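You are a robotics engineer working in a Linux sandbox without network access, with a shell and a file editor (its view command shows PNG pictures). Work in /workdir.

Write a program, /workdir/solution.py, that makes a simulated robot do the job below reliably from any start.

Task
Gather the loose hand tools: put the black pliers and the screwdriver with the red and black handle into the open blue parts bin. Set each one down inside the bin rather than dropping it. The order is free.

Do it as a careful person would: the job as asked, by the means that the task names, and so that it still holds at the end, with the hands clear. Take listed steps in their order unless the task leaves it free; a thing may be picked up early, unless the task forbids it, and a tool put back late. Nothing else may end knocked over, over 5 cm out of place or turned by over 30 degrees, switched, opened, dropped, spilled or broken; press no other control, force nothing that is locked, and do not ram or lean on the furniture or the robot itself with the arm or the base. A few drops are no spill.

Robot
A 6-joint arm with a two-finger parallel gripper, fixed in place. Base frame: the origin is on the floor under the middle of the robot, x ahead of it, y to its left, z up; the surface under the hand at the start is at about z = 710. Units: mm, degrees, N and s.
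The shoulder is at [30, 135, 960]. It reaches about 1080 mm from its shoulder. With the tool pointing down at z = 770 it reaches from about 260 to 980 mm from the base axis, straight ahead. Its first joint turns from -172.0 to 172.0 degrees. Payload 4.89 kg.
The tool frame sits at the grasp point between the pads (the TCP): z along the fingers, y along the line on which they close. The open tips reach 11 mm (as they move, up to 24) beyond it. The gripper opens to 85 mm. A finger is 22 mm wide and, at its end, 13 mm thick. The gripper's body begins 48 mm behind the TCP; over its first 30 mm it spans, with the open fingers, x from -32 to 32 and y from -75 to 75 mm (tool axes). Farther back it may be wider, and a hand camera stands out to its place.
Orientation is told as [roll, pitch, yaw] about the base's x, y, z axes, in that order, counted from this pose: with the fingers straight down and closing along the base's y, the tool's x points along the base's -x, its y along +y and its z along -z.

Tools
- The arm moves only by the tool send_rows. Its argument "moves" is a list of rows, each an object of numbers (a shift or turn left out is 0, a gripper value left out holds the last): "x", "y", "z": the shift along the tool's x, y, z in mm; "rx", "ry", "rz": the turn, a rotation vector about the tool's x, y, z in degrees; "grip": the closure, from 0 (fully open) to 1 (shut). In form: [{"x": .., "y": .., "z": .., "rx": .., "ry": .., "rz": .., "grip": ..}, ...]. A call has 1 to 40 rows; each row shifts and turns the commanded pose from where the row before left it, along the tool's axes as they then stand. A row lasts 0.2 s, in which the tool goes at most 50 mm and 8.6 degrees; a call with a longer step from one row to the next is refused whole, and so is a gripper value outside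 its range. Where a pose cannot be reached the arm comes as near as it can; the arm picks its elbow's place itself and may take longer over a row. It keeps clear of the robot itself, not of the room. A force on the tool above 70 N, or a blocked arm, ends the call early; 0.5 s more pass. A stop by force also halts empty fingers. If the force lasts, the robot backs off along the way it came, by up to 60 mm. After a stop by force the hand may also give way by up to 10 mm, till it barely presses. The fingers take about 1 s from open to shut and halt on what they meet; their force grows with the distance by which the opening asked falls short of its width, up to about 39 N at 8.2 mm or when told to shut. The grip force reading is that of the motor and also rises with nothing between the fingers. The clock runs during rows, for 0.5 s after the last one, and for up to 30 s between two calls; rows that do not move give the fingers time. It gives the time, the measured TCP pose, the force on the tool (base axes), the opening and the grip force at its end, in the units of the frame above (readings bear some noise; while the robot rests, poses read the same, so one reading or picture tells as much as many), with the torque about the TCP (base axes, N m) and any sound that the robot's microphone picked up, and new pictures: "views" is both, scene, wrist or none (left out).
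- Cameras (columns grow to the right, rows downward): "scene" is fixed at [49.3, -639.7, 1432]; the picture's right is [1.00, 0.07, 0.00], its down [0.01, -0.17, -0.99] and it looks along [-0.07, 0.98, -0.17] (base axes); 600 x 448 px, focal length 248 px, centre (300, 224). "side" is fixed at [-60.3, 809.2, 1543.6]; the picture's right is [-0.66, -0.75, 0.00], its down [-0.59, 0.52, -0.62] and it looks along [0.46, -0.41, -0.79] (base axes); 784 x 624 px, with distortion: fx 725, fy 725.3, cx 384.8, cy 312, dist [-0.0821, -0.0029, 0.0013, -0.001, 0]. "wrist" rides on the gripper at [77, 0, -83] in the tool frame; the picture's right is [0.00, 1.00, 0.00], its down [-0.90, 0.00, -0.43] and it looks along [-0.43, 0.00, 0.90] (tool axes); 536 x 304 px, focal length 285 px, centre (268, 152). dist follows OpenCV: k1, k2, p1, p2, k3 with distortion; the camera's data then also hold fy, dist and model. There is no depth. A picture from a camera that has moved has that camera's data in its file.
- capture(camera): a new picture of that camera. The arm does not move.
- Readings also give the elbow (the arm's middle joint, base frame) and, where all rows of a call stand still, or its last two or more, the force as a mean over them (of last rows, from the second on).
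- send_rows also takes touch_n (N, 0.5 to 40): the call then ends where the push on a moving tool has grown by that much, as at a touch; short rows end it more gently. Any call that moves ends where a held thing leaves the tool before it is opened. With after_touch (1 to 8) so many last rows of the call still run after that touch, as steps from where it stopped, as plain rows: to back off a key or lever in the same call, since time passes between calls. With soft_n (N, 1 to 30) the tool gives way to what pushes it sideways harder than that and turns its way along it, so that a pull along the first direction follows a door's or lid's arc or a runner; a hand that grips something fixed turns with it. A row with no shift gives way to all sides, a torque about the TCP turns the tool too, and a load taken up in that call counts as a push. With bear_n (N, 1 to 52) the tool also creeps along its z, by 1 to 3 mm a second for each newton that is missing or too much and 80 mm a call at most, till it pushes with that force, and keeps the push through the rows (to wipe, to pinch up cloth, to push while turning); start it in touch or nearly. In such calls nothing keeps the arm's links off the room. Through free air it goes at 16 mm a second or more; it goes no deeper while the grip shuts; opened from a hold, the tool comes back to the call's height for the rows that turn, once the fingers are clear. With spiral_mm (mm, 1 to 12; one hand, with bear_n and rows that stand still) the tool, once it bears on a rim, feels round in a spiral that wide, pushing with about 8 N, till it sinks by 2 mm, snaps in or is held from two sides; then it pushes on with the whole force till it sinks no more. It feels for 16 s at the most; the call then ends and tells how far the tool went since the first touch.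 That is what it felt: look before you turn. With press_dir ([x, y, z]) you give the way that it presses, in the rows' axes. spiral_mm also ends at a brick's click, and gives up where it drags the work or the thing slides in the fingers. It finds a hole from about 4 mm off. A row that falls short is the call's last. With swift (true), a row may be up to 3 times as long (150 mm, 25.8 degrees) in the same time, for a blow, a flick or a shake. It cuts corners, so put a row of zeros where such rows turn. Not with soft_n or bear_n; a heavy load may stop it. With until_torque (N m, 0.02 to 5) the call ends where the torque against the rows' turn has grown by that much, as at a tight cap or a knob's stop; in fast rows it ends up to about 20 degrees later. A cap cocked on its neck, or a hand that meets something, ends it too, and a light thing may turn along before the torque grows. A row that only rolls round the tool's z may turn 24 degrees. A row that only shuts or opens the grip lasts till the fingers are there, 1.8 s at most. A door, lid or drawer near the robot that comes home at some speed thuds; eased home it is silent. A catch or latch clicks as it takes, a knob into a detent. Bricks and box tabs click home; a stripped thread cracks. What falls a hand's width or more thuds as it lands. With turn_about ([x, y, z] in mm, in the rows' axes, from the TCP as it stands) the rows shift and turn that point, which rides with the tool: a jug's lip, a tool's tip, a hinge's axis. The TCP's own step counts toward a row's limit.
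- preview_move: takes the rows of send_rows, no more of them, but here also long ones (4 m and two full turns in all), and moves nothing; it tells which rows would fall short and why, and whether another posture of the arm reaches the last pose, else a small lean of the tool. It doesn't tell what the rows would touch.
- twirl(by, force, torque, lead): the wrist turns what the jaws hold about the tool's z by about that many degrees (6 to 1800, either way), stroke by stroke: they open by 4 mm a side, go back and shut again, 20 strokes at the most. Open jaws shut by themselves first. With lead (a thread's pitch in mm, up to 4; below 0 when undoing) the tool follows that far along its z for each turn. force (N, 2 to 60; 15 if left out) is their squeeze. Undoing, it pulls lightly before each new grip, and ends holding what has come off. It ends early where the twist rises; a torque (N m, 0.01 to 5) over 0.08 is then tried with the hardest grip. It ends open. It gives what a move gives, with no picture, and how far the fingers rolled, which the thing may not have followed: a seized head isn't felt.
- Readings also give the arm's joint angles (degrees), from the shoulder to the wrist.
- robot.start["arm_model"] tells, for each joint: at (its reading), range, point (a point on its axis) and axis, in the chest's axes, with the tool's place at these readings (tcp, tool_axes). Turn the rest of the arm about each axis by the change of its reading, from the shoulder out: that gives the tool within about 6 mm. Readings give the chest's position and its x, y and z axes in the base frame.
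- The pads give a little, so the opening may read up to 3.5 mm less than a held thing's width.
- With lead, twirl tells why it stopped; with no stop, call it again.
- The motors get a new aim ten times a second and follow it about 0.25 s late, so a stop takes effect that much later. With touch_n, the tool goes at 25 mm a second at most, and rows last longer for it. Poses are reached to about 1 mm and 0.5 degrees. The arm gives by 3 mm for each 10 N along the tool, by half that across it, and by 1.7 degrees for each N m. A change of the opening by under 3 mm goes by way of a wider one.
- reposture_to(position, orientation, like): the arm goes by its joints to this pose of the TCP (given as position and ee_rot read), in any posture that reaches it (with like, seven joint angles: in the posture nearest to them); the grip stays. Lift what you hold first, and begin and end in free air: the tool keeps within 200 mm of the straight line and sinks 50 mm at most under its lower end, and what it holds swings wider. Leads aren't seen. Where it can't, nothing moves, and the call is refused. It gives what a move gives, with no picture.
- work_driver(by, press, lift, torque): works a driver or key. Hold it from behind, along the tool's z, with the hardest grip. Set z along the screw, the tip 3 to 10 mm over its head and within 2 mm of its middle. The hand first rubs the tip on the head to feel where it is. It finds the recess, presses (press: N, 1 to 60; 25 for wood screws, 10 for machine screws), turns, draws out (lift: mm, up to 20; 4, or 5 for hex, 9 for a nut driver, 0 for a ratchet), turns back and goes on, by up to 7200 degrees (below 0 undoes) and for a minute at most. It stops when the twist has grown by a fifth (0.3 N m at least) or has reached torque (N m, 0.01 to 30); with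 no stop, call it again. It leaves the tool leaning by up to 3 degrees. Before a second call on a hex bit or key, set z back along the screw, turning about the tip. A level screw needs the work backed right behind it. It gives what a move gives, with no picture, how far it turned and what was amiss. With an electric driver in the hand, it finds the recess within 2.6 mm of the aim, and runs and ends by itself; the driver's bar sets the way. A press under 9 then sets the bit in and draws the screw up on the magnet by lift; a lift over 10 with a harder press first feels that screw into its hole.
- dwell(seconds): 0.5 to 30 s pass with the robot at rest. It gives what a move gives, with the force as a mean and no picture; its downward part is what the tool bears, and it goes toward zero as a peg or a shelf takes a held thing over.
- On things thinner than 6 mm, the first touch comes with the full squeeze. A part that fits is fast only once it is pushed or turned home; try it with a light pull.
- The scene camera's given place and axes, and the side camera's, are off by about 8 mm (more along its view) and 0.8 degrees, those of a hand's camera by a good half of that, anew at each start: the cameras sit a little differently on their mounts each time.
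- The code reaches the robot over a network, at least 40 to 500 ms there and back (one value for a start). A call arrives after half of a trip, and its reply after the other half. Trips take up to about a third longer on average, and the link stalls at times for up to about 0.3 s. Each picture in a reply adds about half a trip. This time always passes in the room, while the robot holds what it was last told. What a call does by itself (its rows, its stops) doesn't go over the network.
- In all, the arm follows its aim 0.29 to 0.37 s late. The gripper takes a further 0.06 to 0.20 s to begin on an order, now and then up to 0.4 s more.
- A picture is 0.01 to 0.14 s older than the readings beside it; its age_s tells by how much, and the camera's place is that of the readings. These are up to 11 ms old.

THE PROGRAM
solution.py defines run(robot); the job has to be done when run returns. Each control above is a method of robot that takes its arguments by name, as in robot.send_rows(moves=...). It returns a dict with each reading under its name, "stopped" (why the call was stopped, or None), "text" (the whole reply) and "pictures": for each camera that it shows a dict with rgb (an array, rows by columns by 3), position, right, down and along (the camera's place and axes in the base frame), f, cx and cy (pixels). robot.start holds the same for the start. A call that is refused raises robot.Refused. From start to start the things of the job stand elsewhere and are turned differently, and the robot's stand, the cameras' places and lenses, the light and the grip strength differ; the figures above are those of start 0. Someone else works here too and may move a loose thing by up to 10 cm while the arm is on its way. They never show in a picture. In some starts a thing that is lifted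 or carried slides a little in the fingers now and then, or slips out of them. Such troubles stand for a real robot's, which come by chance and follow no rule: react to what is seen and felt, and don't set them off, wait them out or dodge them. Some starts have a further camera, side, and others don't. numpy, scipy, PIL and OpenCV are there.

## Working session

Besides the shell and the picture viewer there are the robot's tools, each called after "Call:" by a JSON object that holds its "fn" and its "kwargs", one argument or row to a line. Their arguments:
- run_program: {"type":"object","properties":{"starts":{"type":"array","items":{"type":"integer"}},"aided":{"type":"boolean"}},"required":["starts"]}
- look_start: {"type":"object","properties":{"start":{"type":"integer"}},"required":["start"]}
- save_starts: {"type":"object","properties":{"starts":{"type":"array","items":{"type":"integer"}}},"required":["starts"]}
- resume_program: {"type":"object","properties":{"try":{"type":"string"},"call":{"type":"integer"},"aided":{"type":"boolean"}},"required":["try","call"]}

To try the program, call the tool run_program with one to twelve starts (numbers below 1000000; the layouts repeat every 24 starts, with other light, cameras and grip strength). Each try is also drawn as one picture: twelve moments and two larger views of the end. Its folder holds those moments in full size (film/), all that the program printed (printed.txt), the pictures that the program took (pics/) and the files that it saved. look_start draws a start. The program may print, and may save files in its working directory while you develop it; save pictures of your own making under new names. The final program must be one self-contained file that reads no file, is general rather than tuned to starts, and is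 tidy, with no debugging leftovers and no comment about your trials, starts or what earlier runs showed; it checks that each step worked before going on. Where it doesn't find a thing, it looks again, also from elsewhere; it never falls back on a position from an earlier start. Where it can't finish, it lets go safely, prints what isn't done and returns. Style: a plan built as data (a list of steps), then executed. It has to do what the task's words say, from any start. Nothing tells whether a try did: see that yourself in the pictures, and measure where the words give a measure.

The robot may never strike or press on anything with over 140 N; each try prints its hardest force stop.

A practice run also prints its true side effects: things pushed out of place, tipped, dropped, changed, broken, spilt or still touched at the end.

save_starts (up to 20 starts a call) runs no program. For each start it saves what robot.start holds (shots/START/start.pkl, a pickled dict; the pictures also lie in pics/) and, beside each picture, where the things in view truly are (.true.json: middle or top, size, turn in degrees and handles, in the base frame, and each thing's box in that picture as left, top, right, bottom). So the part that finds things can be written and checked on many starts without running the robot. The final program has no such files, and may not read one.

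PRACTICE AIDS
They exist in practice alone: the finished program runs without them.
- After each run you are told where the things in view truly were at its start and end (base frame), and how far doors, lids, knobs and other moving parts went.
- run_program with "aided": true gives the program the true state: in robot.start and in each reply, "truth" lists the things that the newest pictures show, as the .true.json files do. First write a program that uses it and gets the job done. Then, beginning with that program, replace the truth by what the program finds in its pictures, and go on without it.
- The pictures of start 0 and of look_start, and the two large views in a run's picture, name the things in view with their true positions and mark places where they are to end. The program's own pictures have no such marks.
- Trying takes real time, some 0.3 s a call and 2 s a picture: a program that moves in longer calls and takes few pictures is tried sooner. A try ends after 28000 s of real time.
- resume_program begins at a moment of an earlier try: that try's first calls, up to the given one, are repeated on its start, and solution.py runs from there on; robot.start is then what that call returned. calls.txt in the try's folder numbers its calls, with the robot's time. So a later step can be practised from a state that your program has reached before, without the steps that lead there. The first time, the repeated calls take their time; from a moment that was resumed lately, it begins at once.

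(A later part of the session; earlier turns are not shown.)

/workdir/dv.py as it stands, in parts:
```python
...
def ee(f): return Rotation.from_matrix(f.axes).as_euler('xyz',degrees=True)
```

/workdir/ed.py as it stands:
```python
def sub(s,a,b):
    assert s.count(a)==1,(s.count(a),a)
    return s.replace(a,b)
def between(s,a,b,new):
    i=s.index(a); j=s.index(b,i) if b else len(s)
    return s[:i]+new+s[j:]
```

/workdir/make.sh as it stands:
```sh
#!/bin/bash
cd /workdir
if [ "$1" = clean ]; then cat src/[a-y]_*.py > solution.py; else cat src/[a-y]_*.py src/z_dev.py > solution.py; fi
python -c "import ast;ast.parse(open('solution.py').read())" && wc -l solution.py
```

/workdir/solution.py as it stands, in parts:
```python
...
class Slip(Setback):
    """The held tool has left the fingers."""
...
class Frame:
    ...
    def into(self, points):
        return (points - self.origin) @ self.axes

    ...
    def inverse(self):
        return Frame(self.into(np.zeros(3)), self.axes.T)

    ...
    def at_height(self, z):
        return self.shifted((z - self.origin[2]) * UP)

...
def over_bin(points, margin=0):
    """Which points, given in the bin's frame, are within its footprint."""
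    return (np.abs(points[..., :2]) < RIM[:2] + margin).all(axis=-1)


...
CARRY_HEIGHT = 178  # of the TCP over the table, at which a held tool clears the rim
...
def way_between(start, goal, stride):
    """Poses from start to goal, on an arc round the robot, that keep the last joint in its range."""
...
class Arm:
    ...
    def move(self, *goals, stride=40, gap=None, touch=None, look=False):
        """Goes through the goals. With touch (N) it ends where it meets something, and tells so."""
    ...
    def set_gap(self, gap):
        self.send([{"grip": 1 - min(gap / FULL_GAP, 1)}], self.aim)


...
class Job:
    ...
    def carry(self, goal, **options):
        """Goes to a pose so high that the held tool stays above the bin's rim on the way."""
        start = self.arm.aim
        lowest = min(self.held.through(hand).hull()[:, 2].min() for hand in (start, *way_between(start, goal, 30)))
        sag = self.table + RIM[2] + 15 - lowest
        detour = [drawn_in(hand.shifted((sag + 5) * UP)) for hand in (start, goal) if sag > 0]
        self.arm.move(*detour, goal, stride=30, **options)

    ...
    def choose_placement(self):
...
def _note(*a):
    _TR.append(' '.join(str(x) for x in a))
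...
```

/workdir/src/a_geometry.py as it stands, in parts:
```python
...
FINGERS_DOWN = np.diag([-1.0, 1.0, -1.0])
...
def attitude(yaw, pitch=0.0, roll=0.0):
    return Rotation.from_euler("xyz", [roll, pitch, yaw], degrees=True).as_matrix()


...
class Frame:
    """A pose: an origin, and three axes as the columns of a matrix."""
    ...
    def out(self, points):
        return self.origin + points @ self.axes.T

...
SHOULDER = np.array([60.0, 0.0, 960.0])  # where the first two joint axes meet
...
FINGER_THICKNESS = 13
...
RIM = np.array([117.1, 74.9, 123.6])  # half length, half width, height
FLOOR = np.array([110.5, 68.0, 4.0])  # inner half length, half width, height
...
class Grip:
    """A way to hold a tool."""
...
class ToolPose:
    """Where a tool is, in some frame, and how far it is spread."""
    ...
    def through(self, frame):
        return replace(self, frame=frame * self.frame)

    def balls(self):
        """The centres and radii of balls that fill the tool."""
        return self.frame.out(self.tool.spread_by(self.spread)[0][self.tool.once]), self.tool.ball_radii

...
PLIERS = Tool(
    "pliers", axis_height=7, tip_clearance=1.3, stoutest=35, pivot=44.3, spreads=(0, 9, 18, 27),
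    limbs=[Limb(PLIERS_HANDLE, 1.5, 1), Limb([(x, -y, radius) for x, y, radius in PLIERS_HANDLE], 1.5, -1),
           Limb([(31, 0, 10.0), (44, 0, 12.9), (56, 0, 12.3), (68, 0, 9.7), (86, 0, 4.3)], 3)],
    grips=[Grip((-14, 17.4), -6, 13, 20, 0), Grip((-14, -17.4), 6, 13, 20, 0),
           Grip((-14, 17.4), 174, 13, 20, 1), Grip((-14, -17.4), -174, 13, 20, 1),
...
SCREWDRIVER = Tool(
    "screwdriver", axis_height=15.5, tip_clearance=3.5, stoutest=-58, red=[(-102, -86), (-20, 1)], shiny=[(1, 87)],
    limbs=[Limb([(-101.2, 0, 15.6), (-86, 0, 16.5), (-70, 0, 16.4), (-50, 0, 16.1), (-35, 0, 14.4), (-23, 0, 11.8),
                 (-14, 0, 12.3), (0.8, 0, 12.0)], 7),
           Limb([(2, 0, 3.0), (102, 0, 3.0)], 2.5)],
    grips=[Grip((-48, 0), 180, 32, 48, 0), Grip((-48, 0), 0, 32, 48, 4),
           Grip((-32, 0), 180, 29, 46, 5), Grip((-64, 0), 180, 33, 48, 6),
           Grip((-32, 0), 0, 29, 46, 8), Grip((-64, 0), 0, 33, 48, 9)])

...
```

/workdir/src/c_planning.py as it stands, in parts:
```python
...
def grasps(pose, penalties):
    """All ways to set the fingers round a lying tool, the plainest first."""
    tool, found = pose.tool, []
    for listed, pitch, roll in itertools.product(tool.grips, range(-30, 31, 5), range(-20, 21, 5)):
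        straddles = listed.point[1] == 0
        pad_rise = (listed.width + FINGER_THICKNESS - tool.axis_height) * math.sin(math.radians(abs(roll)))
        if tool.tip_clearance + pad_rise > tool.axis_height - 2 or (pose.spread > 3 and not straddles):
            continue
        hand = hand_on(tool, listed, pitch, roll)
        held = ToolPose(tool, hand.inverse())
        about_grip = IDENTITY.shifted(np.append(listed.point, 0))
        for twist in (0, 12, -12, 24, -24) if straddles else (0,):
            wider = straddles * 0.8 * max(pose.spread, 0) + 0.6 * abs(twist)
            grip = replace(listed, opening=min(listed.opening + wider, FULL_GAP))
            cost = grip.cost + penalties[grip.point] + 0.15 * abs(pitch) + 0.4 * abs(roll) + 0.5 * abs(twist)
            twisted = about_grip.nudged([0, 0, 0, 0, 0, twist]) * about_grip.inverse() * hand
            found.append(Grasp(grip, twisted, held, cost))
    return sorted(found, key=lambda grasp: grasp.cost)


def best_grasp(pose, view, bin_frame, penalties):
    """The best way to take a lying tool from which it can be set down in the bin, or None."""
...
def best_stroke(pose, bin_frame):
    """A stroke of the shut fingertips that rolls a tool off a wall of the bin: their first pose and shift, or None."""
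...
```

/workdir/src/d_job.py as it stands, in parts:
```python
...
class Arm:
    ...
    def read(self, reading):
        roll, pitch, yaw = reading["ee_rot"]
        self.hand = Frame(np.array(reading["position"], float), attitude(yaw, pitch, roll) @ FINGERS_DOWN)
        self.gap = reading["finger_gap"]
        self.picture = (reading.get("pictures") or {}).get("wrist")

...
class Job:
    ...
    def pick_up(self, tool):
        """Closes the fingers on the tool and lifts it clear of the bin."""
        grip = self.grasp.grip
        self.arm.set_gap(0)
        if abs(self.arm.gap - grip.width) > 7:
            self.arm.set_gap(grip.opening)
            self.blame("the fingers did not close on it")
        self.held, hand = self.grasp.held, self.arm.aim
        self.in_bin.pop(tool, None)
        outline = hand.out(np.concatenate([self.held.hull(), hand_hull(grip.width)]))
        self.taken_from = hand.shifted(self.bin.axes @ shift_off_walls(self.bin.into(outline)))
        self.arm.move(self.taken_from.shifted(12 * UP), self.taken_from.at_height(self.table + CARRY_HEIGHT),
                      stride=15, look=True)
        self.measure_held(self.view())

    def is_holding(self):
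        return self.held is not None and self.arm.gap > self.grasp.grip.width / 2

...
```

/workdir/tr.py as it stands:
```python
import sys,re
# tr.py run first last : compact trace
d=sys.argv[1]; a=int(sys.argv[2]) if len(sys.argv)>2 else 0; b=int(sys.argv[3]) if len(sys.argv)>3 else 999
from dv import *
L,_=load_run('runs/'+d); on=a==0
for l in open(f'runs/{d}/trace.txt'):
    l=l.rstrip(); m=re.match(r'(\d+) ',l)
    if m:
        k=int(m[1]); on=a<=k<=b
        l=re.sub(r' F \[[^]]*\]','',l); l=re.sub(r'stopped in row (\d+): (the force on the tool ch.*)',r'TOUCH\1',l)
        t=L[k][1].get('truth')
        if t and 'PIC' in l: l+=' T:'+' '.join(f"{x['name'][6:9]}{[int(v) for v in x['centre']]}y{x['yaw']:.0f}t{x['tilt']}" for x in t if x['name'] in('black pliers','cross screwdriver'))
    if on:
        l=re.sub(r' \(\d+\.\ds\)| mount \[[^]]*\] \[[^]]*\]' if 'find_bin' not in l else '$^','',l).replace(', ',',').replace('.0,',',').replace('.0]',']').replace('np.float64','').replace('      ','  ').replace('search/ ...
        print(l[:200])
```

```bash
cd /workdir && python tr.py 014_start46 8 30 | grep -vE 'spot_tool|sup 0\.[0-4]' | cut -c1-175; python tr.py 015_start70 8 42 | grep -vE 'spot_tool|sup 0\.[0-4]|fit_bin' | cut -c1-175
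```

```text
8 find_tool/look 233.3 err [-218.3,-224.2,17.6] [61,789.6,1156.1] [-0.2,-3,90.1] gap 84.8 0.0 j -10.1 PIC T:pli[322,808,721]y-87t0 scr[390,642,723]y80t79
  fit_bin [313,796.3,709.8] [0,0,-101.7] sup 1.00 ov 0.98
  fit_tool pl [330.9,808.3,720.7] [-0,0,92.6] sp 0.2 sup 0.94 inhand [-4.6,-268.4,-436.7] [0.3,3,2.6]
  fit_tool pl [334.5,724.9,720.8] [0,-0,-87.7] sp 0.1 sup 0.81 inhand [-87.9,-271.9,-432.3] [-0.3,-3,-177.8]
9 find_tool/look 242.3 err [-125.1,-42,-9.8] [267,777.5,1010] [-0.2,17,-157.4] gap 84.8 0.0 j -134.7 PIC T:pli[322,808,721]y-87t0 scr[390,642,723]y80t79
  fit_bin [311.9,795.8,709.8] [0,0,-101.9] sup 0.91 ov 0.98
  fit_tool pl [329.1,809.3,720.8] [-0,-0,93.2] sp 0.0 sup 0.87 inhand [18.1,-4.4,-297] [16,5.7,-108.6]
  fit_tool pl [333.9,730.4,720.8] [0,0,-86.5] sp -0.3 sup 0.51 inhand [42.8,70.2,-289.1] [-16,-5.7,71.7]
10 find_tool/look 248.8 err [-110.4,-296.3,50.5] [59.6,669.2,1169.3] [-0.1,11.8,90.1] gap 84.8 0.0 j -10.5 PIC T:pli[322,808,721]y-87t0 scr[390,642,723]y80t79
  fit_bin [312.2,795.7,709.8] [0,0,-101.7] sup 1.00 ov 1.00
  fit_tool sd [393.9,641.2,725.3] [-0,0,78.5] sp 0.0 sup 0.82 inhand [62.8,-333.5,-441.1] [2.5,-11.5,-11.8]
  fit_tool sd [368.8,541.5,725.3] [0,-0,-106.3] sp 0.0 sup 0.58 inhand [-34.7,-308.2,-461.4] [-3.5,11.3,163.2]
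11 find_tool/look 254.4 err [48.3,42.4,-4.3] [417.2,687.6,1008.6] [-0.1,16.8,62.7] gap 84.8 0.1 j -8.8 PIC T:pli[322,808,721]y-87t0 scr[390,642,723]y80t79
  fit_bin [312.2,795.7,709.8] [0,0,-102] sup 0.95 ov 0.97
  fit_tool sd [394.6,639.2,725.1] [-0,-0,76.8] sp 0.0 sup 0.75 inhand [30.9,-1.6,-286.8] [-4.1,-16.3,14.7]
  fit_tool sd [367.5,542.7,725.3] [-0,-0,-108.3] sp 0.0 sup 0.50 inhand [-63.2,-21.7,-315.1] [2.6,16.6,-170.7]
  best_grasp (-48,0) sk 180 op 48 [-48,0,11.5] [0,0,180] cost 2.7
12 reach_for/travel 262.5 err [73.4,-45.6,22] [383.9,592.4,889.4] [0.1,0.3,-103] gap 47.6 0.0 j 152.9
13 reach_for 268.1 err [43.8,-45.9,16.8] [385.7,592.2,783.2] [0.1,0.3,-103] gap 47.6 0.0 j 152.7 PIC T:pli[322,808,721]y-87t0 scr[390,642,723]y80t79
  fit_tool sd [393,634.8,720.6] [0,-0.2,76.3] sp 0.0 sup 0.92 inhand [-42.9,-2.6,-62.9] [0.1,0.1,179.3]
14 reach_for 270.1 err [44.3,-50.8,18.2] [382.9,588.2,778.5] [0.1,0.3,-103.5] gap 47.6 0.0 j 153.2
15 reach_for/feel_down 273.2 err [31.6,-50.4,15.4] [383,589,733.8] [0.1,0.3,-103.5] gap 47.6 0.1 j 153.2
16 reach_for/feel_down 274.9 err [28,-50.9,0] [383,588.9,731.3] [0.1,0.3,-103.5] gap 47.6 0.0 j 153.2  TOUCH5
17 reach_for 276.5 err [28,-51.4,0.5] [380.9,588.7,737] [0.1,0.3,-103.5] gap 47.6 0.1 j 153.3 PIC T:pli[322,808,721]y-87t0 scr[390,642,723]y80t79
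  fit_tool sd [394,637.4,719.7] [0,1.1,76.3] sp 0.0 sup 1.00 inhand [-50.3,1.3,-17.6] [0.1,1.4,179.8]
18 pick_up/set_gap 278.3 err [28.1,-51.4,0.5] [381,588.7,737] [0.1,0.3,-103.5] gap 29.5 31.0 j 153.3
19 pick_up 281.9 err [87.7,-36.6,7.4] [399.4,585,889] [0.1,0.2,-103.5] gap 29.5 30.7 j 151.9 PIC T:pli[322,808,721]y-87t0 scr[408,638,875]y79t79
  fit_tool sd [412.2,635.4,873.2] [-0.1,1.3,75.9] sp 0.0 sup 0.85 inhand [-51.9,0.6,-15.9] [-0,1.5,179.4]
  best_placement tool [4,-27,18.8] [15,7,180] hand [54.2,-23.3,39.1] [-15,-5.4,0.2] cost 2.2
20 set_down/line_up/carry 289.5 err [-130.1,-51.1,-23.1] [277.2,747.4,887.8] [-15,-5.4,-101.6] gap 29.5 30.6 j 161.2 PIC T:pli[322,808,721]y-87t0 scr[281,800,870]y82t64
  fit_tool sd [284.3,797.2,867.8] [15,7.4,78.6] sp 0.0 sup 0.85 inhand [-51.9,1,-15.4] [-0,2,179.7]
  fit_bin [311.6,794.4,709.8] [0,0,-101.8] sup 0.93 ov 0.97
  best_placement tool [4,-26,18.8] [15,7,180] hand [54.4,-23.1,38.4] [-15,-5,-0.2] cost 2.2
21 set_down/line_up 295.9 err [-128.8,-51.7,-23.1] [277.2,746.1,887.4] [-15.1,-4.9,-101.6] gap 29.5 31.2 j 161.0
22 set_down/feel_down 302.6 err [-166.8,-52.5,-30] [278.3,745,755] [-15.1,-4.9,-101.6] gap 29.5 30.7 j 160.9
23 set_down/feel_down 305.4 err [-176.1,-53.2,0] [279,744.6,743.1] [-15,-4.3,-101.7] gap 29.5 31.1 j 160.9  TOUCH11
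24 set_down/rests_in_bin/view 306.7 err [-176.1,-53,0.4] [279,744.8,743.5] [-14.9,-4.5,-101.7] gap 29.5 31.3 j 161.0 PIC T:pli[322,808,721]y-87t0 scr[283,798,729]y82t64
  fit_tool sd [286.9,796,727.1] [14.9,4.8,78.1] sp 0.0 sup 0.82 inhand [-52.9,0.6,-12.5] [-0,0.3,179.7]
25 set_down/let_go/set_gap 308.3 err [-175.6,-54,0.5] [279.5,743.8,743.6] [-14.7,-5,-101.7] gap 36.6 0.0 j 161.0
26 set_down/let_go/rise 311.7 err [-98.3,-54.5,13.6] [277.5,743.3,1011] [-14.7,-5,-101.7] gap 36.8 0.0 j 161.2
27 find_tool/look 320.5 err [-130.8,-47.3,6.6] [266.4,772.8,1010.2] [-6,13.7,-179.2] gap 84.7 0.1 j -113.9
28 find_tool/look 322.5 err [-133,-47.2,6.3] [265.7,774.6,1010.4] [0,17.2,-157.4] gap 84.7 0.0 j -134.7 PIC T:pli[321,808,721]y-87t0 scr[279,797,727]y83t79
  fit_bin [311,796.2,709.8] [0,0,-102.2] sup 1.00 ov 0.97
  fit_tool sd [283.4,795.2,729.2] [0,-0,79.1] sp 0.0 sup 0.83 inhand [60,-12.2,-275.8] [14.5,9.4,-122.3]
  fit_bin [311,796.2,709.8] [0,0,-102.2] sup 1.00 ov 0.97
  fit_tool sd [283.4,795.2,729.2] [0,-0,79.1] sp 0.0 sup 0.83 inhand [60,-12.2,-275.8] [14.5,9.4,-122.3]
29 find_tool/look 326.9 err [-134.8,-44.6,5.5] [266.6,776.8,1010.1] [0,17.2,-157.4] gap 84.7 0.1 j -134.7 PIC T:pli[321,808,721]y-87t0 scr[279,797,727]y83t79
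  fit_bin [311.1,795.9,709.8] [0,0,-102.2] sup 0.99 ov 0.97
  fit_tool pl [328.6,808.8,720.8] [-0,-0,93.4] sp 0.1 sup 0.87 inhand [19.2,-5.7,-296.9] [16.3,5.6,-108.4]
  fit_tool pl [333.9,729.2,720.8] [0,0,-85.6] sp -0.0 sup 0.50 inhand [43.6,69.8,-289.3] [-16.4,-5.3,72.5]
  fit_bin [311.1,795.9,709.8] [0,0,-102.2] sup 0.99 ov 0.97
  fit_tool pl [328.6,808.8,720.8] [-0,-0,93.4] sp 0.1 sup 0.87 inhand [19.2,-5.7,-296.9] [16.3,5.6,-108.4]
  fit_tool pl [333.9,729.2,720.8] [0,0,-85.6] sp -0.0 sup 0.50 inhand [43.6,69.8,-289.3] [-16.4,-5.3,72.5]
8 find_tool/look 247.9 err [-331.4,103.6,-46.5] [60.4,789.7,1156.3] [-0.2,-3.4,90.1] gap 84.7 0.0 j -10.0 PIC T:pli[318,804,721]y-88t0 scr[283,792,729]y85t0
  fit_tool pl [324.9,802.7,721.1] [-0,0,91.6] sp 1.2 sup 0.92 inhand [-13.3,-263,-436.1] [0.3,3.4,1.5]
9 find_tool/look 257.3 err [1.1,-1.6,0.9] [263,775.1,1010.8] [-0.2,17.2,-157.3] gap 84.7 0.1 j -134.7 PIC T:pli[318,804,721]y-88t0 scr[283,792,729]y85t0
  fit_tool pl [325,804.4,721.1] [-0,-0,92.3] sp 1.1 sup 0.88 inhand [20.2,-2,-297] [16.1,6.1,-109.6]
10 find_tool/look 264.1 err [-373.5,-127.4,-58.3] [59.7,669.3,1170.8] [-0.1,11.9,90.2] gap 84.7 0.1 j -10.6 PIC T:pli[318,804,721]y-88t0 scr[283,792,729]y85t0
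11 find_tool/look 271.1 err [-0,-0.2,-0.2] [261.3,775.5,1009.2] [0,17.2,-157.2] gap 84.7 0.1 j -134.6 PIC T:pli[318,804,721]y-88t0 scr[283,792,729]y85t0
  fit_tool sd [283.6,791.6,729.6] [0,0,84.4] sp 0.0 sup 0.75 inhand [57.1,-6.2,-275] [15.2,8.1,-117.3]
  fit_tool sd [269.1,689.8,729.6] [-0,-0,-99.9] sp 0.0 sup 0.50 inhand [107.6,82,-259.4] [-14.6,-9.2,58.5]
  best_grasp (-48,0) sk 180 op 48 [-49.5,-3,17.1] [-10,5,180] cost 24.3
12 reach_for/travel 282.3 err [26.1,-69.9,1.8] [282.5,744,1010] [-8.4,6.3,-88.4] gap 47.7 0.0 j 148.1
13 reach_for/travel 284.5 err [-9,-73.9,-2.4] [282.6,740.8,889] [-9.9,5.3,-95.3] gap 47.7 0.1 j 154.6
14 reach_for 289.6 err [-36.9,-71.4,-7.2] [282.5,742.5,792.6] [-9.9,5.3,-95.3] gap 47.7 0.2 j 154.7 PIC T:pli[318,804,721]y-88t0 scr[283,792,729]y85t0
  fit_tool sd [282.9,791.9,731.3] [-0,-0.3,84.6] sp 0.0 sup 0.96 inhand [-43.3,7.2,-65.4] [-9.9,4.9,179]
15 reach_for 291.6 err [-37.2,-71.1,-7.6] [282.4,742.5,793.8] [-9.9,5.3,-95.3] gap 47.7 0.1 j 154.7
16 reach_for/feel_down 294.3 err [-49.9,-69.8,0] [282.3,743.7,754.7] [-9.9,5.2,-95.3] gap 47.7 0.1 j 154.8  TOUCH10
RECOVER <run_path>.Setback: the fingers did not come down beside it
17 recover/recover/rise 296.7 err [-12.9,-69.7,4.5] [280.8,744,886.9] [-9.9,5.3,-95.3] gap 47.7 0.1 j 154.9
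18 find_tool/look/rise 298.8 err [24.5,-71.2,10.9] [282.8,742.7,1010.5] [-10,5.3,-95.3] gap 47.7 0.1 j 154.7
19 find_tool/look 307.6 err [-1.1,-0.3,9.9] [262,776,1010.9] [-2.4,16.3,-164.7] gap 85.0 0.1 j -127.5
20 find_tool/look 309.2 err [-1.2,0.8,9.7] [262.1,776.1,1010.7] [-0.3,17.1,-157.4] gap 85.0 0.1 j -134.4 PIC T:pli[318,804,721]y-88t0 scr[283,792,729]y85t0
  fit_tool sd [283.3,791.7,729.6] [-0,0,84.3] sp 0.0 sup 0.69 inhand [58.2,-4.8,-276.2] [15,8.3,-117.3]
  fit_tool sd [270.3,690.1,729.6] [0,-0,-98.6] sp 0.0 sup 0.52 inhand [107,83.9,-260.8] [-14.6,-9,59.9]
  fit_tool sd [283.3,791.7,729.6] [-0,0,84.3] sp 0.0 sup 0.69 inhand [58.2,-4.8,-276.2] [15,8.3,-117.3]
  fit_tool sd [270.3,690.1,729.6] [0,-0,-98.6] sp 0.0 sup 0.52 inhand [107,83.9,-260.8] [-14.6,-9,59.9]
  best_grasp (-64,0) sk 180 op 48 [-64,-2.9,16.2] [-10,0,180] cost 26.7
21 reach_for/travel 321.7 err [14,-96,10] [279.8,729.7,1011.4] [-9.1,1.4,-88.9] gap 48.1 0.0 j 148.9
22 reach_for/travel 323.9 err [-22.8,-100.2,4.7] [278.4,726.6,889.4] [-10,0,-95.8] gap 48.1 0.2 j 155.6
23 reach_for 329.0 err [-47.1,-98.2,-1.3] [281.4,728.2,790.6] [-10,0,-95.8] gap 48.1 0.0 j 155.4 PIC T:pli[318,804,721]y-88t0 scr[283,792,729]y85t0
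  fit_tool sd [282.9,791.8,731] [-0,-0.3,84.3] sp 0.0 sup 0.98 inhand [-63.4,5.5,-59.6] [-10,-0.3,-179.9]
24 reach_for 330.8 err [-48.6,-98.2,-2] [280.5,728,791.6] [-10,0,-95.8] gap 48.1 0.1 j 155.5
25 reach_for/feel_down 333.4 err [-60.7,-98.9,0] [280.9,727.2,753.8] [-9.9,0,-95.8] gap 48.1 0.1 j 155.5  TOUCH10
RECOVER <run_path>.Setback: the fingers did not come down beside it
26 recover/recover/rise 335.8 err [-21.8,-99,3.7] [280.9,727.3,886] [-10,0,-95.8] gap 48.1 0.1 j 155.4
27 find_tool/look/rise 338.0 err [13.9,-100.4,9.9] [281.1,726.1,1009.8] [-10,0,-95.8] gap 48.1 0.0 j 155.4
28 find_tool/look 346.7 err [-1.9,1.2,10.2] [263.4,775.9,1009.7] [-2.2,16.3,-164.7] gap 84.6 0.1 j -127.6
29 find_tool/look 348.3 err [-2.9,4.7,11] [262.4,778.1,1010.5] [0.3,17.1,-157] gap 84.6 0.0 j -134.6 PIC T:pli[318,804,721]y-88t0 scr[283,792,729]y85t0
  fit_tool sd [283.1,791.4,729.6] [0,0,84.4] sp 0.0 sup 0.75 inhand [59.4,-5.6,-275.6] [15.3,7.9,-117.5]
  fit_tool sd [268.2,691.1,729.6] [0,-0,-100.8] sp 0.0 sup 0.60 inhand [110,81,-260.5] [-14.5,-9.2,57.4]
  fit_tool sd [283.1,791.4,729.6] [0,0,84.4] sp 0.0 sup 0.75 inhand [59.4,-5.6,-275.6] [15.3,7.9,-117.5]
  fit_tool sd [268.2,691.1,729.6] [0,-0,-100.8] sp 0.0 sup 0.60 inhand [110,81,-260.5] [-14.5,-9.2,57.4]
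  best_grasp (-48,0) sk 180 op 48 [-48,-2.9,16.2] [-10,0,180] cost 27.3
30 reach_for/travel 361.2 err [18.9,-66.6,11.5] [280,744.5,1009.5] [-9.2,1.3,-88.3] gap 48.1 0.1 j 148.8
31 reach_for/travel 363.3 err [-16.7,-65.5,8] [279.6,746.3,889.2] [-10.1,-0.1,-95.3] gap 48.1 0.2 j 155.8
32 reach_for 368.5 err [-42.2,-72,3.5] [281.9,741,792.1] [-10.1,-0.1,-95.4] gap 48.1 0.1 j 155.5 PIC T:pli[318,804,721]y-88t0 scr[283,792,729]y85t0
  fit_tool sd [282.7,792.1,731.1] [-0,-0.2,84.4] sp 0.0 sup 0.96 inhand [-51.1,6.7,-60.6] [-10.1,-0.4,179.9]
33 reach_for 370.3 err [-42.1,-69.1,3.4] [281.6,742.2,793.2] [-10.1,-0.1,-95.3] gap 48.1 0.1 j 155.5
34 reach_for/feel_down 373.0 err [-53.9,-66.9,0] [282,743.5,753.9] [-10,-0.1,-95.3] gap 48.1 0.1 j 155.6  TOUCH10
RECOVER <run_path>.Setback: the fingers did not come down beside it
35 recover/recover/rise 375.4 err [-13.3,-67.3,5.3] [283.8,743.4,887.6] [-10.1,-0.1,-95.4] gap 48.1 0.1 j 155.4
36 find_tool/look/rise 377.6 err [18.6,-66.8,9.9] [280.4,744.1,1009.2] [-10.1,-0.1,-95.4] gap 48.1 0.1 j 155.7
37 find_tool/look 386.4 err [-3.3,1.1,9.5] [263.5,775.2,1010.7] [-2.2,16.2,-164.8] gap 84.5 0.1 j -127.4
38 find_tool/look 387.9 err [-3.9,3.9,9.6] [263,777.1,1010.9] [-0.1,17.1,-157.2] gap 84.5 0.1 j -134.7 PIC T:pli[318,804,721]y-88t0 scr[283,792,729]y85t0
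  fit_tool sd [283.1,791.8,729.6] [-0,0,84.3] sp 0.0 sup 0.72 inhand [59.5,-5.2,-276] [15.1,8.2,-117.5]
  fit_tool sd [269.8,690,729.6] [0,-0,-99.1] sp 0.0 sup 0.50 inhand [109,83.4,-260.6] [-14.6,-9,59.2]
  fit_tool sd [283.1,791.8,729.6] [-0,0,84.3] sp 0.0 sup 0.72 inhand [59.5,-5.2,-276] [15.1,8.2,-117.5]
  fit_tool sd [269.8,690,729.6] [0,-0,-99.1] sp 0.0 sup 0.50 inhand [109,83.4,-260.6] [-14.6,-9,59.2]
  best_grasp (-32,0) sk 180 op 46 [-35.1,-3.2,17.7] [-10,10,180] cost 28.3
39 reach_for/travel 400.7 err [25.5,-41.6,11.6] [282.2,757.5,1009.4] [-8.4,10.9,-88.6] gap 46.1 0.1 j 148.3
40 reach_for/travel 403.0 err [-7.9,-42.6,5.9] [283.8,756.9,886.9] [-10.4,10,-95.7] gap 46.1 0.0 j 154.9
41 reach_for 407.9 err [-37.5,-44.1,3.5] [281.9,755.2,794.3] [-10.4,10,-95.7] gap 46.1 0.2 j 155.0 PIC T:pli[318,804,721]y-88t0 scr[283,792,729]y85t0
  fit_tool sd [282.2,791.8,731] [0,-0,84.4] sp 0.0 sup 0.96 inhand [-24.9,9.2,-68.1] [-10.5,9.8,178.3]
42 reach_for 409.7 err [-37.4,-43.5,2.5] [281.9,755.2,794.3] [-10.4,10,-95.7] gap 46.1 0.0 j 155.0
```

```bash
cd /workdir && python - <<'E'
from ed import *
s=open('src/a_geometry.py').read()
s=sub(s,'''           Grip((-32, 0), 0, 29, 46, 8), Grip((-64, 0), 0, 33, 48, 9)])''','''           Grip((-32, 0), 0, 29, 46, 8), Grip((-64, 0), 0, 33, 48, 9),
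           Grip((17, 0), 0, 6, 17, 11), Grip((45, 0), 0, 6, 19, 16), Grip((70, 0), 0, 6, 21, 21)])''')
open('src/a_geometry.py','w').write(s)
s=open('src/c_planning.py').read()
s=sub(s,'''itertools.product(tool.grips, range(-30, 31, 5), range(-20, 21, 5)):''','''itertools.product(tool.grips, range(-30, 31, 5), range(-30, 31, 5)):''')
s=sub(s,'''        pad_rise = (listed.width + FINGER_THICKNESS - tool.axis_height) * math.sin(math.radians(abs(roll)))
''','''        lever = listed.width + FINGER_THICKNESS - min(tool.axis_height, listed.width / 2)
        pad_rise = lever * math.sin(math.radians(abs(roll)))
''')
open('src/c_planning.py','w').write(s)
s=open('src/d_job.py').read()
s=sub(s,"if abs(self.arm.gap - grip.width) > 7:","if abs(self.arm.gap - grip.width) > min(7, 0.7 * grip.width):")
s=sub(s,"self.arm.gap > self.grasp.grip.width / 2","self.arm.gap > 0.3 * self.grasp.grip.width")
open('src/d_job.py','w').write(s)
E
cat > t12.py <<'E'
from dv import *
import dv
rng=np.random.default_rng(int(sys.argv[2])); tool=dict(s=SCREWDRIVER,p=PLIERS)[sys.argv[1][0]]; inside=sys.argv[1][1]=='i'
dv.clutter_under=lambda *a:0
class V:
    def hide_tool(s,p): pass
res=collections.Counter()
for n in range(int(sys.argv[3])):
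    b=Frame(np.array([rng.uniform(200,400),rng.uniform(600,850),710]),attitude(rng.uniform(0,360)))
    while True:
        p=ToolPose(tool,Frame(np.array([rng.uniform(-260,260),rng.uniform(-220,220),tool.axis_height+4*inside]),attitude(rng.uniform(0,360))))
        c,r=p.balls()
        d=((FLOOR[:2]-np.abs(c[:,:2])).min(1)-r).min() if inside else ((np.abs(c[:,:2])-RIM[:2]+5).max(1)-r).min()
        if 0<d<(10 if inside else 25) and (inside or np.linalg.norm((b.out(p.frame.origin)-SHOULDER)[:2])<880): break
    t=time.time(); g=best_grasp(p.through(b),V(),b,collections.defaultdict(float))
    if g: k='shaft' if g.grip.width==6 else 'normal'
    else: k='stroke' if best_stroke(p.through(b),b) else 'NONE'
    res[k]+=1
    if k!='normal': print(k,p.frame.origin[:2],round(p.frame.yaw),round(d),g and (g.grip.point,ee(g.hand*Frame(np.zeros(3),FINGERS_DOWN)).round(),round(g.cost)),f'{time.time()-t:.0f}s',flush=True)
print(sys.argv[1],res)
E
(timeout 550 python t12.py so 1 50 > v/so.txt &  timeout 550 python t12.py si 1 30 > v/si.txt; wait); cat v/so.txt v/si.txt
```

```text
shaft [-121.1  -95.4] -63 3 ((17, 0), array([10., 15.,  0.]), 20) 1s
shaft [-93.5  85.2] -166 6 ((70, 0), array([15.,  0.,  0.]), 31) 2s
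shaft [-146.5  -65.4] 138 1 ((17, 0), array([ 0., 30.,  0.]), 18) 2s
shaft [-150.4  -33.2] -101 6 ((17, 0), array([25.,  0.,  0.]), 23) 1s
so Counter({'normal': 46, 'shaft': 4})
shaft [-7.5 -6.8] 26 9 ((17, 0), array([ 5., 10.,  0.]), 18) 1s
stroke [  9.  -51.7] -177 0 None 2s
shaft [  7.6 -36.3] 172 3 ((17, 0), array([20.,  0.,  0.]), 23) 1s
si Counter({'normal': 27, 'shaft': 2, 'stroke': 1})
```

```bash
cd /workdir && cat > fault.py <<'E'

# ---- fault injection (development only)
_Job2=Job
class Job(_Job2):
    def __init__(s,r):
        super().__init__(r); s.rng=np.random.default_rng(int(r.start['pictures']['wrist']['rgb'].sum())); s.drops={PLIERS:1,SCREWDRIVER:2}
    def line_up(s):
        t=s.held.tool
        if s.drops[t]>0:
            s.drops[t]-=1
            entry=(s.bin*s.choose_placement().hand).at_height(s.table+CARRY_HEIGHT)
            way=way_between(s.arm.aim,entry,6)
            zone=[h for h in way if over_bin(s.bin.into(h.origin),70)] or way
            h=zone[s.rng.integers(len(zone))]
            s.carry(h); q=s.held.through(s.bin.inverse()*h).frame
            print('DROP',t.name,np.round(q.origin[:2]),round(q.yaw)); _note('DROP',t.name,np.round(q.origin[:2]),round(q.yaw))
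            s.arm.set_gap(s.arm.gap+10); s.arm.move(); s.arm.set_gap(0); raise Slip('injected')
        return super().line_up()
E
./make.sh && cat fault.py >> solution.py
```

```text
1344 solution.py
```

Call:
{"fn": "run_program", "kwargs": {
  "starts": [73,74,75,76,77,78,79,81],
  "aided": true
}}

```text
start 73: the program ran to its end; ended at 580 s after 146 calls; force stops 0; side effects: none; picture: runs/016_start73/film.png
truly, at the start (base frame, mm): black pliers middle [606.0, 676.0, 717.0], turned -120.0 degrees; parts bin top [312.0, 876.0, 714.0], turned -140.0 degrees; cross screwdriver middle [356.0, 528.0, 725.0], turned -68.0 degrees; marker pen middle [127.0, 552.0, 719.0], turned -45.0 degrees; space bar middle [678.0, 447.0, 731.0], slid to -0.0 (shut 0.0, open 2.0)
truly, at the end (base frame, mm): black pliers middle [297.0, 853.0, 721.0], turned -40.0 degrees; parts bin top [315.0, 876.0, 714.0], turned -140.0 degrees; cross screwdriver middle [328.0, 896.0, 729.0], turned -37.0 degrees; parts bin middle [315.0, 876.0, 772.0], turned -140.0 degrees; pliers handle middle [318.0, 872.0, 721.0], turned to 11.4 degrees (shut 0.0, open 30.0); marker pen middle [127.0, 552.0, 719.0], turned -45.0 degrees
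truly, parts that move: space bar slides from 0 (shut) to 2 (open) mm: -0 at the start, -0 to -0 on the way, -0 at the end; black laptop lid turns from 0 (shut) to 105 (open) degrees: 107 at the start, 107 to 107 on the way, 107 at the end; orange box lid turns from 0 (shut) to 120 (open) degrees: 2 at the start, 2 to 2 on the way, 2 at the end; pliers handle turns from 0 (shut) to 30 (open) degrees: -0 at the start, -0 to 14 on the way, 11.4 at the end
DROP pliers [-46.  -6.] -153
Trying to put the pair of pliers into the bin: injected.
Trying to put the pair of pliers into the bin: it slipped out of the fingers.
Trying to put the pair of pliers into the bin: the hand has no way to take it.
Trying to put the pair of pliers into the bin: the hand has no way to take it.
Trying to put the pair of pliers into the bin: the hand has no way to take it.
Trying to put the pair of pliers into the bin: the hand has no way to take it.
Trying to put the pair of pliers into the bin: the hand has no way to take it.
Trying to put the pair of pliers into the bin: the hand has no way to take it.
Trying to put the pair of pliers into the bin: the hand has no way to take it.
Trying to put the screwdriver into the bin: it slipped out of the fingers.
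DROP screwdriver [-198.  105.] 170
Trying to put the screwdriver into the bin: injected.
Trying to put the screwdriver into the bin: it slipped out of the fingers.
Trying to put the screwdriver into the bin: it slipped out of the fingers.
DROP screwdriver [-156.   46.] -175
Trying to put the screwdriver into the bin: injected.
While freeing the hand: it slipped out of the fingers.
Trying to see that the pair of pliers is still in the bin: the hand has no way to take it.
Trying to see that the pair of pliers is still in the bin: the hand has no way to take it.
Trying to see that the pair of pliers is still in the bin: the hand has no way to take it.
Trying to see that the pair of pliers is still in the bin: the hand has no way to take it.
Trying to see that the pair of pliers is still in the bin: the hand has no way to take it.
Trying to see that the pair of pliers is still in the bin: the hand has no way to take it.
Trying to see that the pair of pliers is still in the bin: the hand has no way to take it.
Trying to see that the pair of pliers is still in the bin: the hand has no way to take it.
Not done: pliers fell into the bin and could not be taken up again to be set down.
Done: screwdriver set down in the bin.

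start 74: the program ran to its end; ended at 559 s after 158 calls; force stops 0; side effects: none; picture: runs/016_start74/film.png
truly, at the start (base frame, mm): black pliers middle [642.0, 570.0, 717.0], turned -120.0 degrees; parts bin top [291.0, 694.0, 714.0], turned 177.0 degrees; cross screwdriver middle [336.0, 350.0, 725.0], turned -24.0 degrees; marker pen middle [163.0, 445.0, 719.0], turned -45.0 degrees; space bar middle [714.0, 341.0, 731.0], slid to -0.0 (shut 0.0, open 2.0); pliers handle middle [654.0, 554.0, 717.0], turned to -0.0 degrees (shut 0.0, open 30.0); parts bin middle [291.0, 694.0, 772.0], turned 177.0 degrees; laptop charging plug middle [698.0, 510.0, 722.0], turned 117.0 degrees; blue circuit board middle [686.0, 528.0, 714.0], turned 31.0 degrees; black laptop middle [753.0, 325.0, 720.0], turned -60.0 degrees; laptop charging cord middle [729.0, 601.0, 716.0]
truly, at the end (base frame, mm): black pliers middle [333.0, 699.0, 721.0], turned -106.0 degrees; parts bin top [289.0, 701.0, 714.0], turned 177.0 degrees; cross screwdriver middle [269.0, 706.0, 722.0], turned -110.0 degrees; parts bin middle [289.0, 701.0, 772.0], turned 177.0 degrees; pliers handle middle [311.0, 699.0, 721.0], turned to 2.9 degrees (shut 0.0, open 30.0); marker pen middle [163.0, 445.0, 719.0], turned -45.0 degrees
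truly, parts that move: space bar slides from 0 (shut) to 2 (open) mm: -0 at the start, -0 to -0 on the way, -0 at the end; pliers handle turns from 0 (shut) to 30 (open) degrees: -0 at the start, -0 to 3 on the way, 2.9 at the end; orange box lid turns from 0 (shut) to 120 (open) degrees: 2 at the start, 2 to 2 on the way, 2 at the end; black laptop lid turns from 0 (shut) to 105 (open) degrees: 107 at the start, 107 to 107 on the way, 107 at the end
DROP pliers [  3. -71.] -21
Trying to put the pair of pliers into the bin: injected.
DROP screwdriver [-73. -17.] 178
Trying to put the screwdriver into the bin: injected.
Trying to put the screwdriver into the bin: it slipped out of the fingers.
DROP screwdriver [4. 3.] -176
Trying to put the screwdriver into the bin: injected.
Trying to put the screwdriver into the bin: it slipped out of the fingers.
Trying to put the screwdriver into the bin: it slipped out of the fingers.
Trying to put the screwdriver into the bin: the fingers did not come down beside it.
Trying to put the screwdriver into the bin: it slipped out of the fingers.
Trying to put the screwdriver into the bin: it slipped out of the fingers.
Done: pliers set down in the bin.
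Done: screwdriver set down in the bin.

start 75: the program ran to its end; ended at 829 s after 158 calls; force stops 0; side effects: none; picture: runs/016_start75/film.png
truly, at the start (base frame, mm): black pliers middle [571.0, 641.0, 717.0], turned -120.0 degrees; parts bin top [296.0, 805.0, 714.0], turned 42.0 degrees; cross screwdriver middle [334.0, 330.0, 725.0], turned 101.0 degrees; marker pen middle [92.0, 516.0, 719.0], turned -45.0 degrees; space bar middle [643.0, 411.0, 731.0], slid to -0.0 (shut 0.0, open 2.0)
truly, at the end (base frame, mm): black pliers middle [312.0, 835.0, 721.0], turned 152.0 degrees; parts bin top [296.0, 806.0, 714.0], turned 42.0 degrees; cross screwdriver middle [297.0, 738.0, 766.0], turned 142.0 degrees; parts bin middle [296.0, 806.0, 772.0], turned 42.0 degrees; pliers handle middle [297.0, 821.0, 721.0], turned to 1.5 degrees (shut 0.0, open 30.0); marker pen middle [92.0, 516.0, 719.0], turned -45.0 degrees
truly, parts that move: space bar slides from 0 (shut) to 2 (open) mm: -0 at the start, -0 to -0 on the way, -0 at the end; black laptop lid turns from 0 (shut) to 105 (open) degrees: 107 at the start, 107 to 107 on the way, 107 at the end; orange box lid turns from 0 (shut) to 120 (open) degrees: 2 at the start, 2 to 2 on the way, 2 at the end; pliers handle turns from 0 (shut) to 30 (open) degrees: -0 at the start, -0 to 3.3 on the way, 1.5 at the end
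Trying to put the pair of pliers into the bin: it slipped out of the fingers.
DROP pliers [16. 17.] 23
Trying to put the pair of pliers into the bin: injected.
DROP screwdriver [ 60. -42.] -171
Trying to put the screwdriver into the bin: injected.
Trying to put the screwdriver into the bin: the hand has no way to take it.
Trying to put the screwdriver into the bin: it is no longer where it was seen.
Trying to put the screwdriver into the bin: it is not to be seen.
Trying to put the screwdriver into the bin: it is no longer where it was seen.
Trying to put the screwdriver into the bin: it is no longer where it was seen.
Trying to put the screwdriver into the bin: it is no longer where it was seen.
Trying to put the screwdriver into the bin: the hand has no way to take it.
Trying to put the screwdriver into the bin: the hand has no way to take it.
Done: pliers set down in the bin.
Not done: screwdriver not in the bin.

start 76: the program ran to its end; ended at 762 s after 164 calls; force stops 0; side effects: pliers tipped; pliers was dropped, not set down; picture: runs/016_start76/film.png
truly, at the start (base frame, mm): black pliers middle [641.0, 570.0, 717.0], turned -120.0 degrees; parts bin top [330.0, 575.0, 714.0], turned 47.0 degrees; cross screwdriver middle [374.0, 265.0, 725.0], turned -39.0 degrees; marker pen middle [162.0, 446.0, 719.0], turned -45.0 degrees; parts bin middle [330.0, 575.0, 772.0], turned 47.0 degrees; space bar middle [714.0, 341.0, 731.0], slid to -0.0 (shut 0.0, open 2.0)
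truly, at the end (base frame, mm): black pliers middle [409.0, 539.0, 764.0], turned 167.0 degrees; parts bin top [336.0, 577.0, 714.0], turned 49.0 degrees; cross screwdriver middle [341.0, 504.0, 763.0], turned -51.0 degrees; pliers handle middle [406.0, 558.0, 760.0], turned to -0.0 degrees (shut 0.0, open 30.0); parts bin middle [336.0, 577.0, 772.0], turned 49.0 degrees; marker pen middle [162.0, 446.0, 719.0], turned -45.0 degrees
truly, parts that move: space bar slides from 0 (shut) to 2 (open) mm: -0 at the start, -0 to -0 on the way, -0 at the end; pliers handle turns from 0 (shut) to 30 (open) degrees: -0 at the start, -0 to 0.4 on the way, -0 at the end; black laptop lid turns from 0 (shut) to 105 (open) degrees: 107 at the start, 107 to 107 on the way, 107 at the end; orange box lid turns from 0 (shut) to 120 (open) degrees: 2 at the start, 2 to 2 on the way, 2 at the end
Trying to put the pair of pliers into the bin: it slipped out of the fingers.
DROP pliers [34. 65.] 35
Trying to put the pair of pliers into the bin: injected.
Trying to put the pair of pliers into the bin: something is in the hand's way.
Trying to put the pair of pliers into the bin: something is in the hand's way.
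Trying to put the pair of pliers into the bin: something is in the hand's way.
Trying to put the pair of pliers into the bin: something is in the hand's way.
Trying to put the pair of pliers into the bin: something is in the hand's way.
Trying to put the pair of pliers into the bin: something is in the hand's way.
Trying to put the pair of pliers into the bin: something is in the hand's way.
Trying to put the screwdriver into the bin: it is no longer where it was seen.
DROP screwdriver [ 67. -56.] 5
Trying to put the screwdriver into the bin: injected.
Trying to put the screwdriver into the bin: it is no longer where it was seen.
Trying to put the screwdriver into the bin: it is no longer where it was seen.
Trying to put the screwdriver into the bin: it is no longer where it was seen.
Trying to put the screwdriver into the bin: it is no longer where it was seen.
Trying to put the screwdriver into the bin: it is no longer where it was seen.
Trying to put the screwdriver into the bin: it is no longer where it was seen.
Trying to put the screwdriver into the bin: it is no longer where it was seen.
Trying to see that the pair of pliers is still in the bin: something is in the hand's way.
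Trying to see that the pair of pliers is still in the bin: something is in the hand's way.
Trying to see that the pair of pliers is still in the bin: something is in the hand's way.
Trying to see that the pair of pliers is still in the bin: something is in the hand's way.
Trying to see that the pair of pliers is still in the bin: something is in the hand's way.
Trying to see that the pair of pliers is still in the bin: something is in the hand's way.
Trying to see that the pair of pliers is still in the bin: something is in the hand's way.
Trying to see that the pair of pliers is still in the bin: the hand has no way to take it.
Not done: pliers not in the bin.
Not done: screwdriver not in the bin.

start 77: the program ran to its end; ended at 568 s after 153 calls; force stops 0; side effects: none; picture: runs/016_start77/film.png
truly, at the start (base frame, mm): black pliers middle [606.0, 676.0, 717.0], turned -120.0 degrees; parts bin top [240.0, 819.0, 714.0], turned -77.0 degrees; cross screwdriver middle [421.0, 701.0, 725.0], turned 59.0 degrees
truly, at the end (base frame, mm): black pliers middle [214.0, 833.0, 721.0], turned -2.0 degrees; parts bin top [234.0, 827.0, 714.0], turned -74.0 degrees; cross screwdriver middle [247.0, 796.0, 729.0], turned -2.0 degrees; parts bin middle [234.0, 827.0, 772.0], turned -74.0 degrees; pliers handle middle [222.0, 851.0, 721.0], turned to 0.0 degrees (shut 0.0, open 30.0); marker pen middle [127.0, 552.0, 719.0], turned -45.0 degrees
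truly, parts that move: black laptop lid turns from 0 (shut) to 105 (open) degrees: 107 at the start, 107 to 107 on the way, 107 at the end; pliers handle turns from 0 (shut) to 30 (open) degrees: -0 at the start, -0 to 4.1 on the way, 0 at the end; space bar slides from 0 (shut) to 2 (open) mm: -0 at the start, -0 to -0 on the way, -0 at the end; orange box lid turns from 0 (shut) to 120 (open) degrees: 2 at the start, 2 to 2 on the way, 2 at the end
DROP pliers [-169.   71.] -74
Trying to put the pair of pliers into the bin: injected.
Trying to put the screwdriver into the bin: it slipped out of the fingers.
DROP screwdriver [-77.  91.] -166
Trying to put the screwdriver into the bin: injected.
DROP screwdriver [-69. 103.] -174
Trying to put the screwdriver into the bin: injected.
Trying to put the screwdriver into the bin: the fingers did not close on it.
Trying to put the screwdriver into the bin: the fingers did not close on it.
Trying to put the screwdriver into the bin: it is no longer where it was seen.
Trying to put the screwdriver into the bin: the fingers did not close on it.
Trying to put the screwdriver into the bin: the fingers did not close on it.
Done: pliers set down in the bin.
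Done: screwdriver set down in the bin.

start 78: the program ran to its end; ended at 430 s after 98 calls; force stops 0; side effects: none; picture: runs/016_start78/film.png
truly, at the start (base frame, mm): black pliers middle [641.0, 641.0, 717.0], turned -120.0 degrees; parts bin top [251.0, 789.0, 714.0], turned -69.0 degrees; cross screwdriver middle [413.0, 577.0, 725.0], turned 157.0 degrees; marker pen middle [162.0, 516.0, 719.0], turned -45.0 degrees
truly, at the end (base frame, mm): black pliers middle [274.0, 761.0, 721.0], turned 35.0 degrees; parts bin top [251.0, 788.0, 714.0], turned -69.0 degrees; cross screwdriver middle [236.0, 806.0, 722.0], turned 31.0 degrees; parts bin middle [251.0, 788.0, 772.0], turned -69.0 degrees; pliers handle middle [269.0, 780.0, 721.0], turned to 0.3 degrees (shut 0.0, open 30.0); marker pen middle [162.0, 516.0, 719.0], turned -45.0 degrees
truly, parts that move: pliers handle turns from 0 (shut) to 30 (open) degrees: -0 at the start, -0 to 0.7 on the way, 0.3 at the end; orange box lid turns from 0 (shut) to 120 (open) degrees: 2 at the start, 2 to 2 on the way, 2 at the end; black laptop lid turns from 0 (shut) to 105 (open) degrees: 107 at the start, 107 to 107 on the way, 107 at the end; space bar slides from 0 (shut) to 2 (open) mm: -0 at the start, -0 to -0 on the way, -0 at the end
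DROP pliers [  1. -24.] -22
Trying to put the pair of pliers into the bin: injected.
Trying to put the screwdriver into the bin: it slipped out of the fingers.
Trying to put the screwdriver into the bin: it slipped out of the fingers.
Trying to put the screwdriver into the bin: it slipped out of the fingers.
Done: pliers set down in the bin.
Done: screwdriver set down in the bin.

start 79: the program ran to its end; ended at 475 s after 117 calls; force stops 0; side effects: none; picture: runs/016_start79/film.png
truly, at the start (base frame, mm): black pliers middle [641.0, 570.0, 717.0], turned -120.0 degrees; parts bin top [462.0, 723.0, 714.0], turned -6.0 degrees; cross screwdriver middle [307.0, 242.0, 725.0], turned -13.0 degrees; marker pen middle [162.0, 446.0, 719.0], turned -45.0 degrees; space bar middle [714.0, 341.0, 731.0], slid to -0.0 (shut 0.0, open 2.0)
truly, at the end (base frame, mm): black pliers middle [443.0, 726.0, 721.0], turned 62.0 degrees; parts bin top [462.0, 723.0, 714.0], turned -6.0 degrees; cross screwdriver middle [494.0, 716.0, 722.0], turned 68.0 degrees; parts bin middle [462.0, 723.0, 772.0], turned -6.0 degrees; pliers handle middle [463.0, 724.0, 721.0], turned to 0.0 degrees (shut 0.0, open 30.0); orange box lid middle [694.0, 846.0, 766.0], turned to 2.0 degrees (shut 0.0, open 120.0); cut cable tie middle [683.0, 716.0, 711.0]; cut cable tie middle [699.0, 711.0, 711.0]; orange box middle [700.0, 849.0, 736.0], turned -59.0 degrees; blue circuit board middle [686.0, 528.0, 714.0], turned 31.0 degrees; laptop charging cord middle [729.0, 601.0, 716.0]
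truly, parts that move: space bar slides from 0 (shut) to 2 (open) mm: -0 at the start, -0 to -0 on the way, -0 at the end; orange box lid turns from 0 (shut) to 120 (open) degrees: 2 at the start, 2 to 2 on the way, 2 at the end; pliers handle turns from 0 (shut) to 30 (open) degrees: -0 at the start, -0 to 9.5 on the way, 0 at the end; black laptop lid turns from 0 (shut) to 105 (open) degrees: 107 at the start, 107 to 107 on the way, 107 at the end
DROP pliers [ 94. 115.] 79
Trying to put the pair of pliers into the bin: injected.
Trying to put the pair of pliers into the bin: it slipped out of the fingers.
Trying to put the pair of pliers into the bin: it is no longer where it was seen.
DROP screwdriver [ 5. 29.] 170
Trying to put the screwdriver into the bin: injected.
DROP screwdriver [ 4. 29.] 165
Trying to put the screwdriver into the bin: injected.
Done: pliers set down in the bin.
Done: screwdriver set down in the bin.

start 81: the program ran to its end; ended at 413 s after 119 calls; force stops 0; side effects: pliers tipped; parts bin was pushed out of place; picture: runs/016_start81/film.png
truly, at the start (base frame, mm): black pliers middle [712.0, 641.0, 717.0], turned -120.0 degrees; parts bin top [397.0, 716.0, 714.0], turned -45.0 degrees; cross screwdriver middle [501.0, 512.0, 725.0], turned -176.0 degrees; marker pen middle [233.0, 516.0, 719.0], turned -45.0 degrees; parts bin middle [397.0, 716.0, 772.0], turned -45.0 degrees
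truly, at the end (base frame, mm): black pliers middle [663.0, 704.0, 721.0], turned -166.0 degrees; parts bin top [666.0, 689.0, 714.0], turned -107.0 degrees; cross screwdriver middle [651.0, 667.0, 731.0], turned 146.0 degrees; parts bin middle [666.0, 689.0, 772.0], turned -107.0 degrees; pliers handle middle [652.0, 721.0, 721.0], turned to 1.4 degrees (shut 0.0, open 30.0); cut cable tie middle [777.0, 775.0, 711.0]; orange box lid middle [766.0, 916.0, 766.0], turned to 2.0 degrees (shut 0.0, open 120.0); laptop charging plug middle [770.0, 581.0, 721.0], turned 147.0 degrees; laptop charging cord middle [803.0, 673.0, 715.0]; cut cable tie middle [791.0, 777.0, 711.0]; blue circuit board middle [768.0, 586.0, 714.0], turned 41.0 degrees; orange box middle [771.0, 919.0, 736.0], turned -59.0 degrees; laptop adapter middle [920.0, 660.0, 720.0], turned -47.0 degrees; space bar middle [785.0, 411.0, 731.0], slid to -0.0 (shut 0.0, open 2.0); black laptop lid middle [960.0, 474.0, 858.0], turned to 107.1 degrees (shut 0.0, open 105.0)
truly, parts that move: pliers handle turns from 0 (shut) to 30 (open) degrees: -0 at the start, -0 to 9.4 on the way, 1.4 at the end; orange box lid turns from 0 (shut) to 120 (open) degrees: 2 at the start, 2 to 2 on the way, 2 at the end; black laptop lid turns from 0 (shut) to 105 (open) degrees: 107 at the start, 107 to 107.1 on the way, 107.1 at the end; space bar slides from 0 (shut) to 2 (open) mm: -0 at the start, -0 to -0 on the way, -0 at the end
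DROP pliers [-69.  52.] -67
Trying to put the pair of pliers into the bin: injected.
While freeing the hand: the hand did not get where it was sent.
While freeing the hand: the hand did not get where it was sent.
DROP screwdriver [9. 1.] -16
Trying to put the screwdriver into the bin: injected.
Trying to put the screwdriver into the bin: the fingers did not come down beside it.
Trying to put the screwdriver into the bin: the fingers did not come down beside it.
Trying to put the screwdriver into the bin: the fingers did not come down beside it.
Trying to put the screwdriver into the bin: the fingers did not come down beside it.
Trying to put the screwdriver into the bin: the fingers did not come down beside it.
Trying to put the screwdriver into the bin: the fingers did not come down beside it.
Trying to put the screwdriver into the bin: the fingers did not come down beside it.
Trying to put the screwdriver into the bin: the fingers did not come down beside it.
Done: pliers set down in the bin.
Not done: screwdriver fell into the bin and could not be taken up again to be set down.
```

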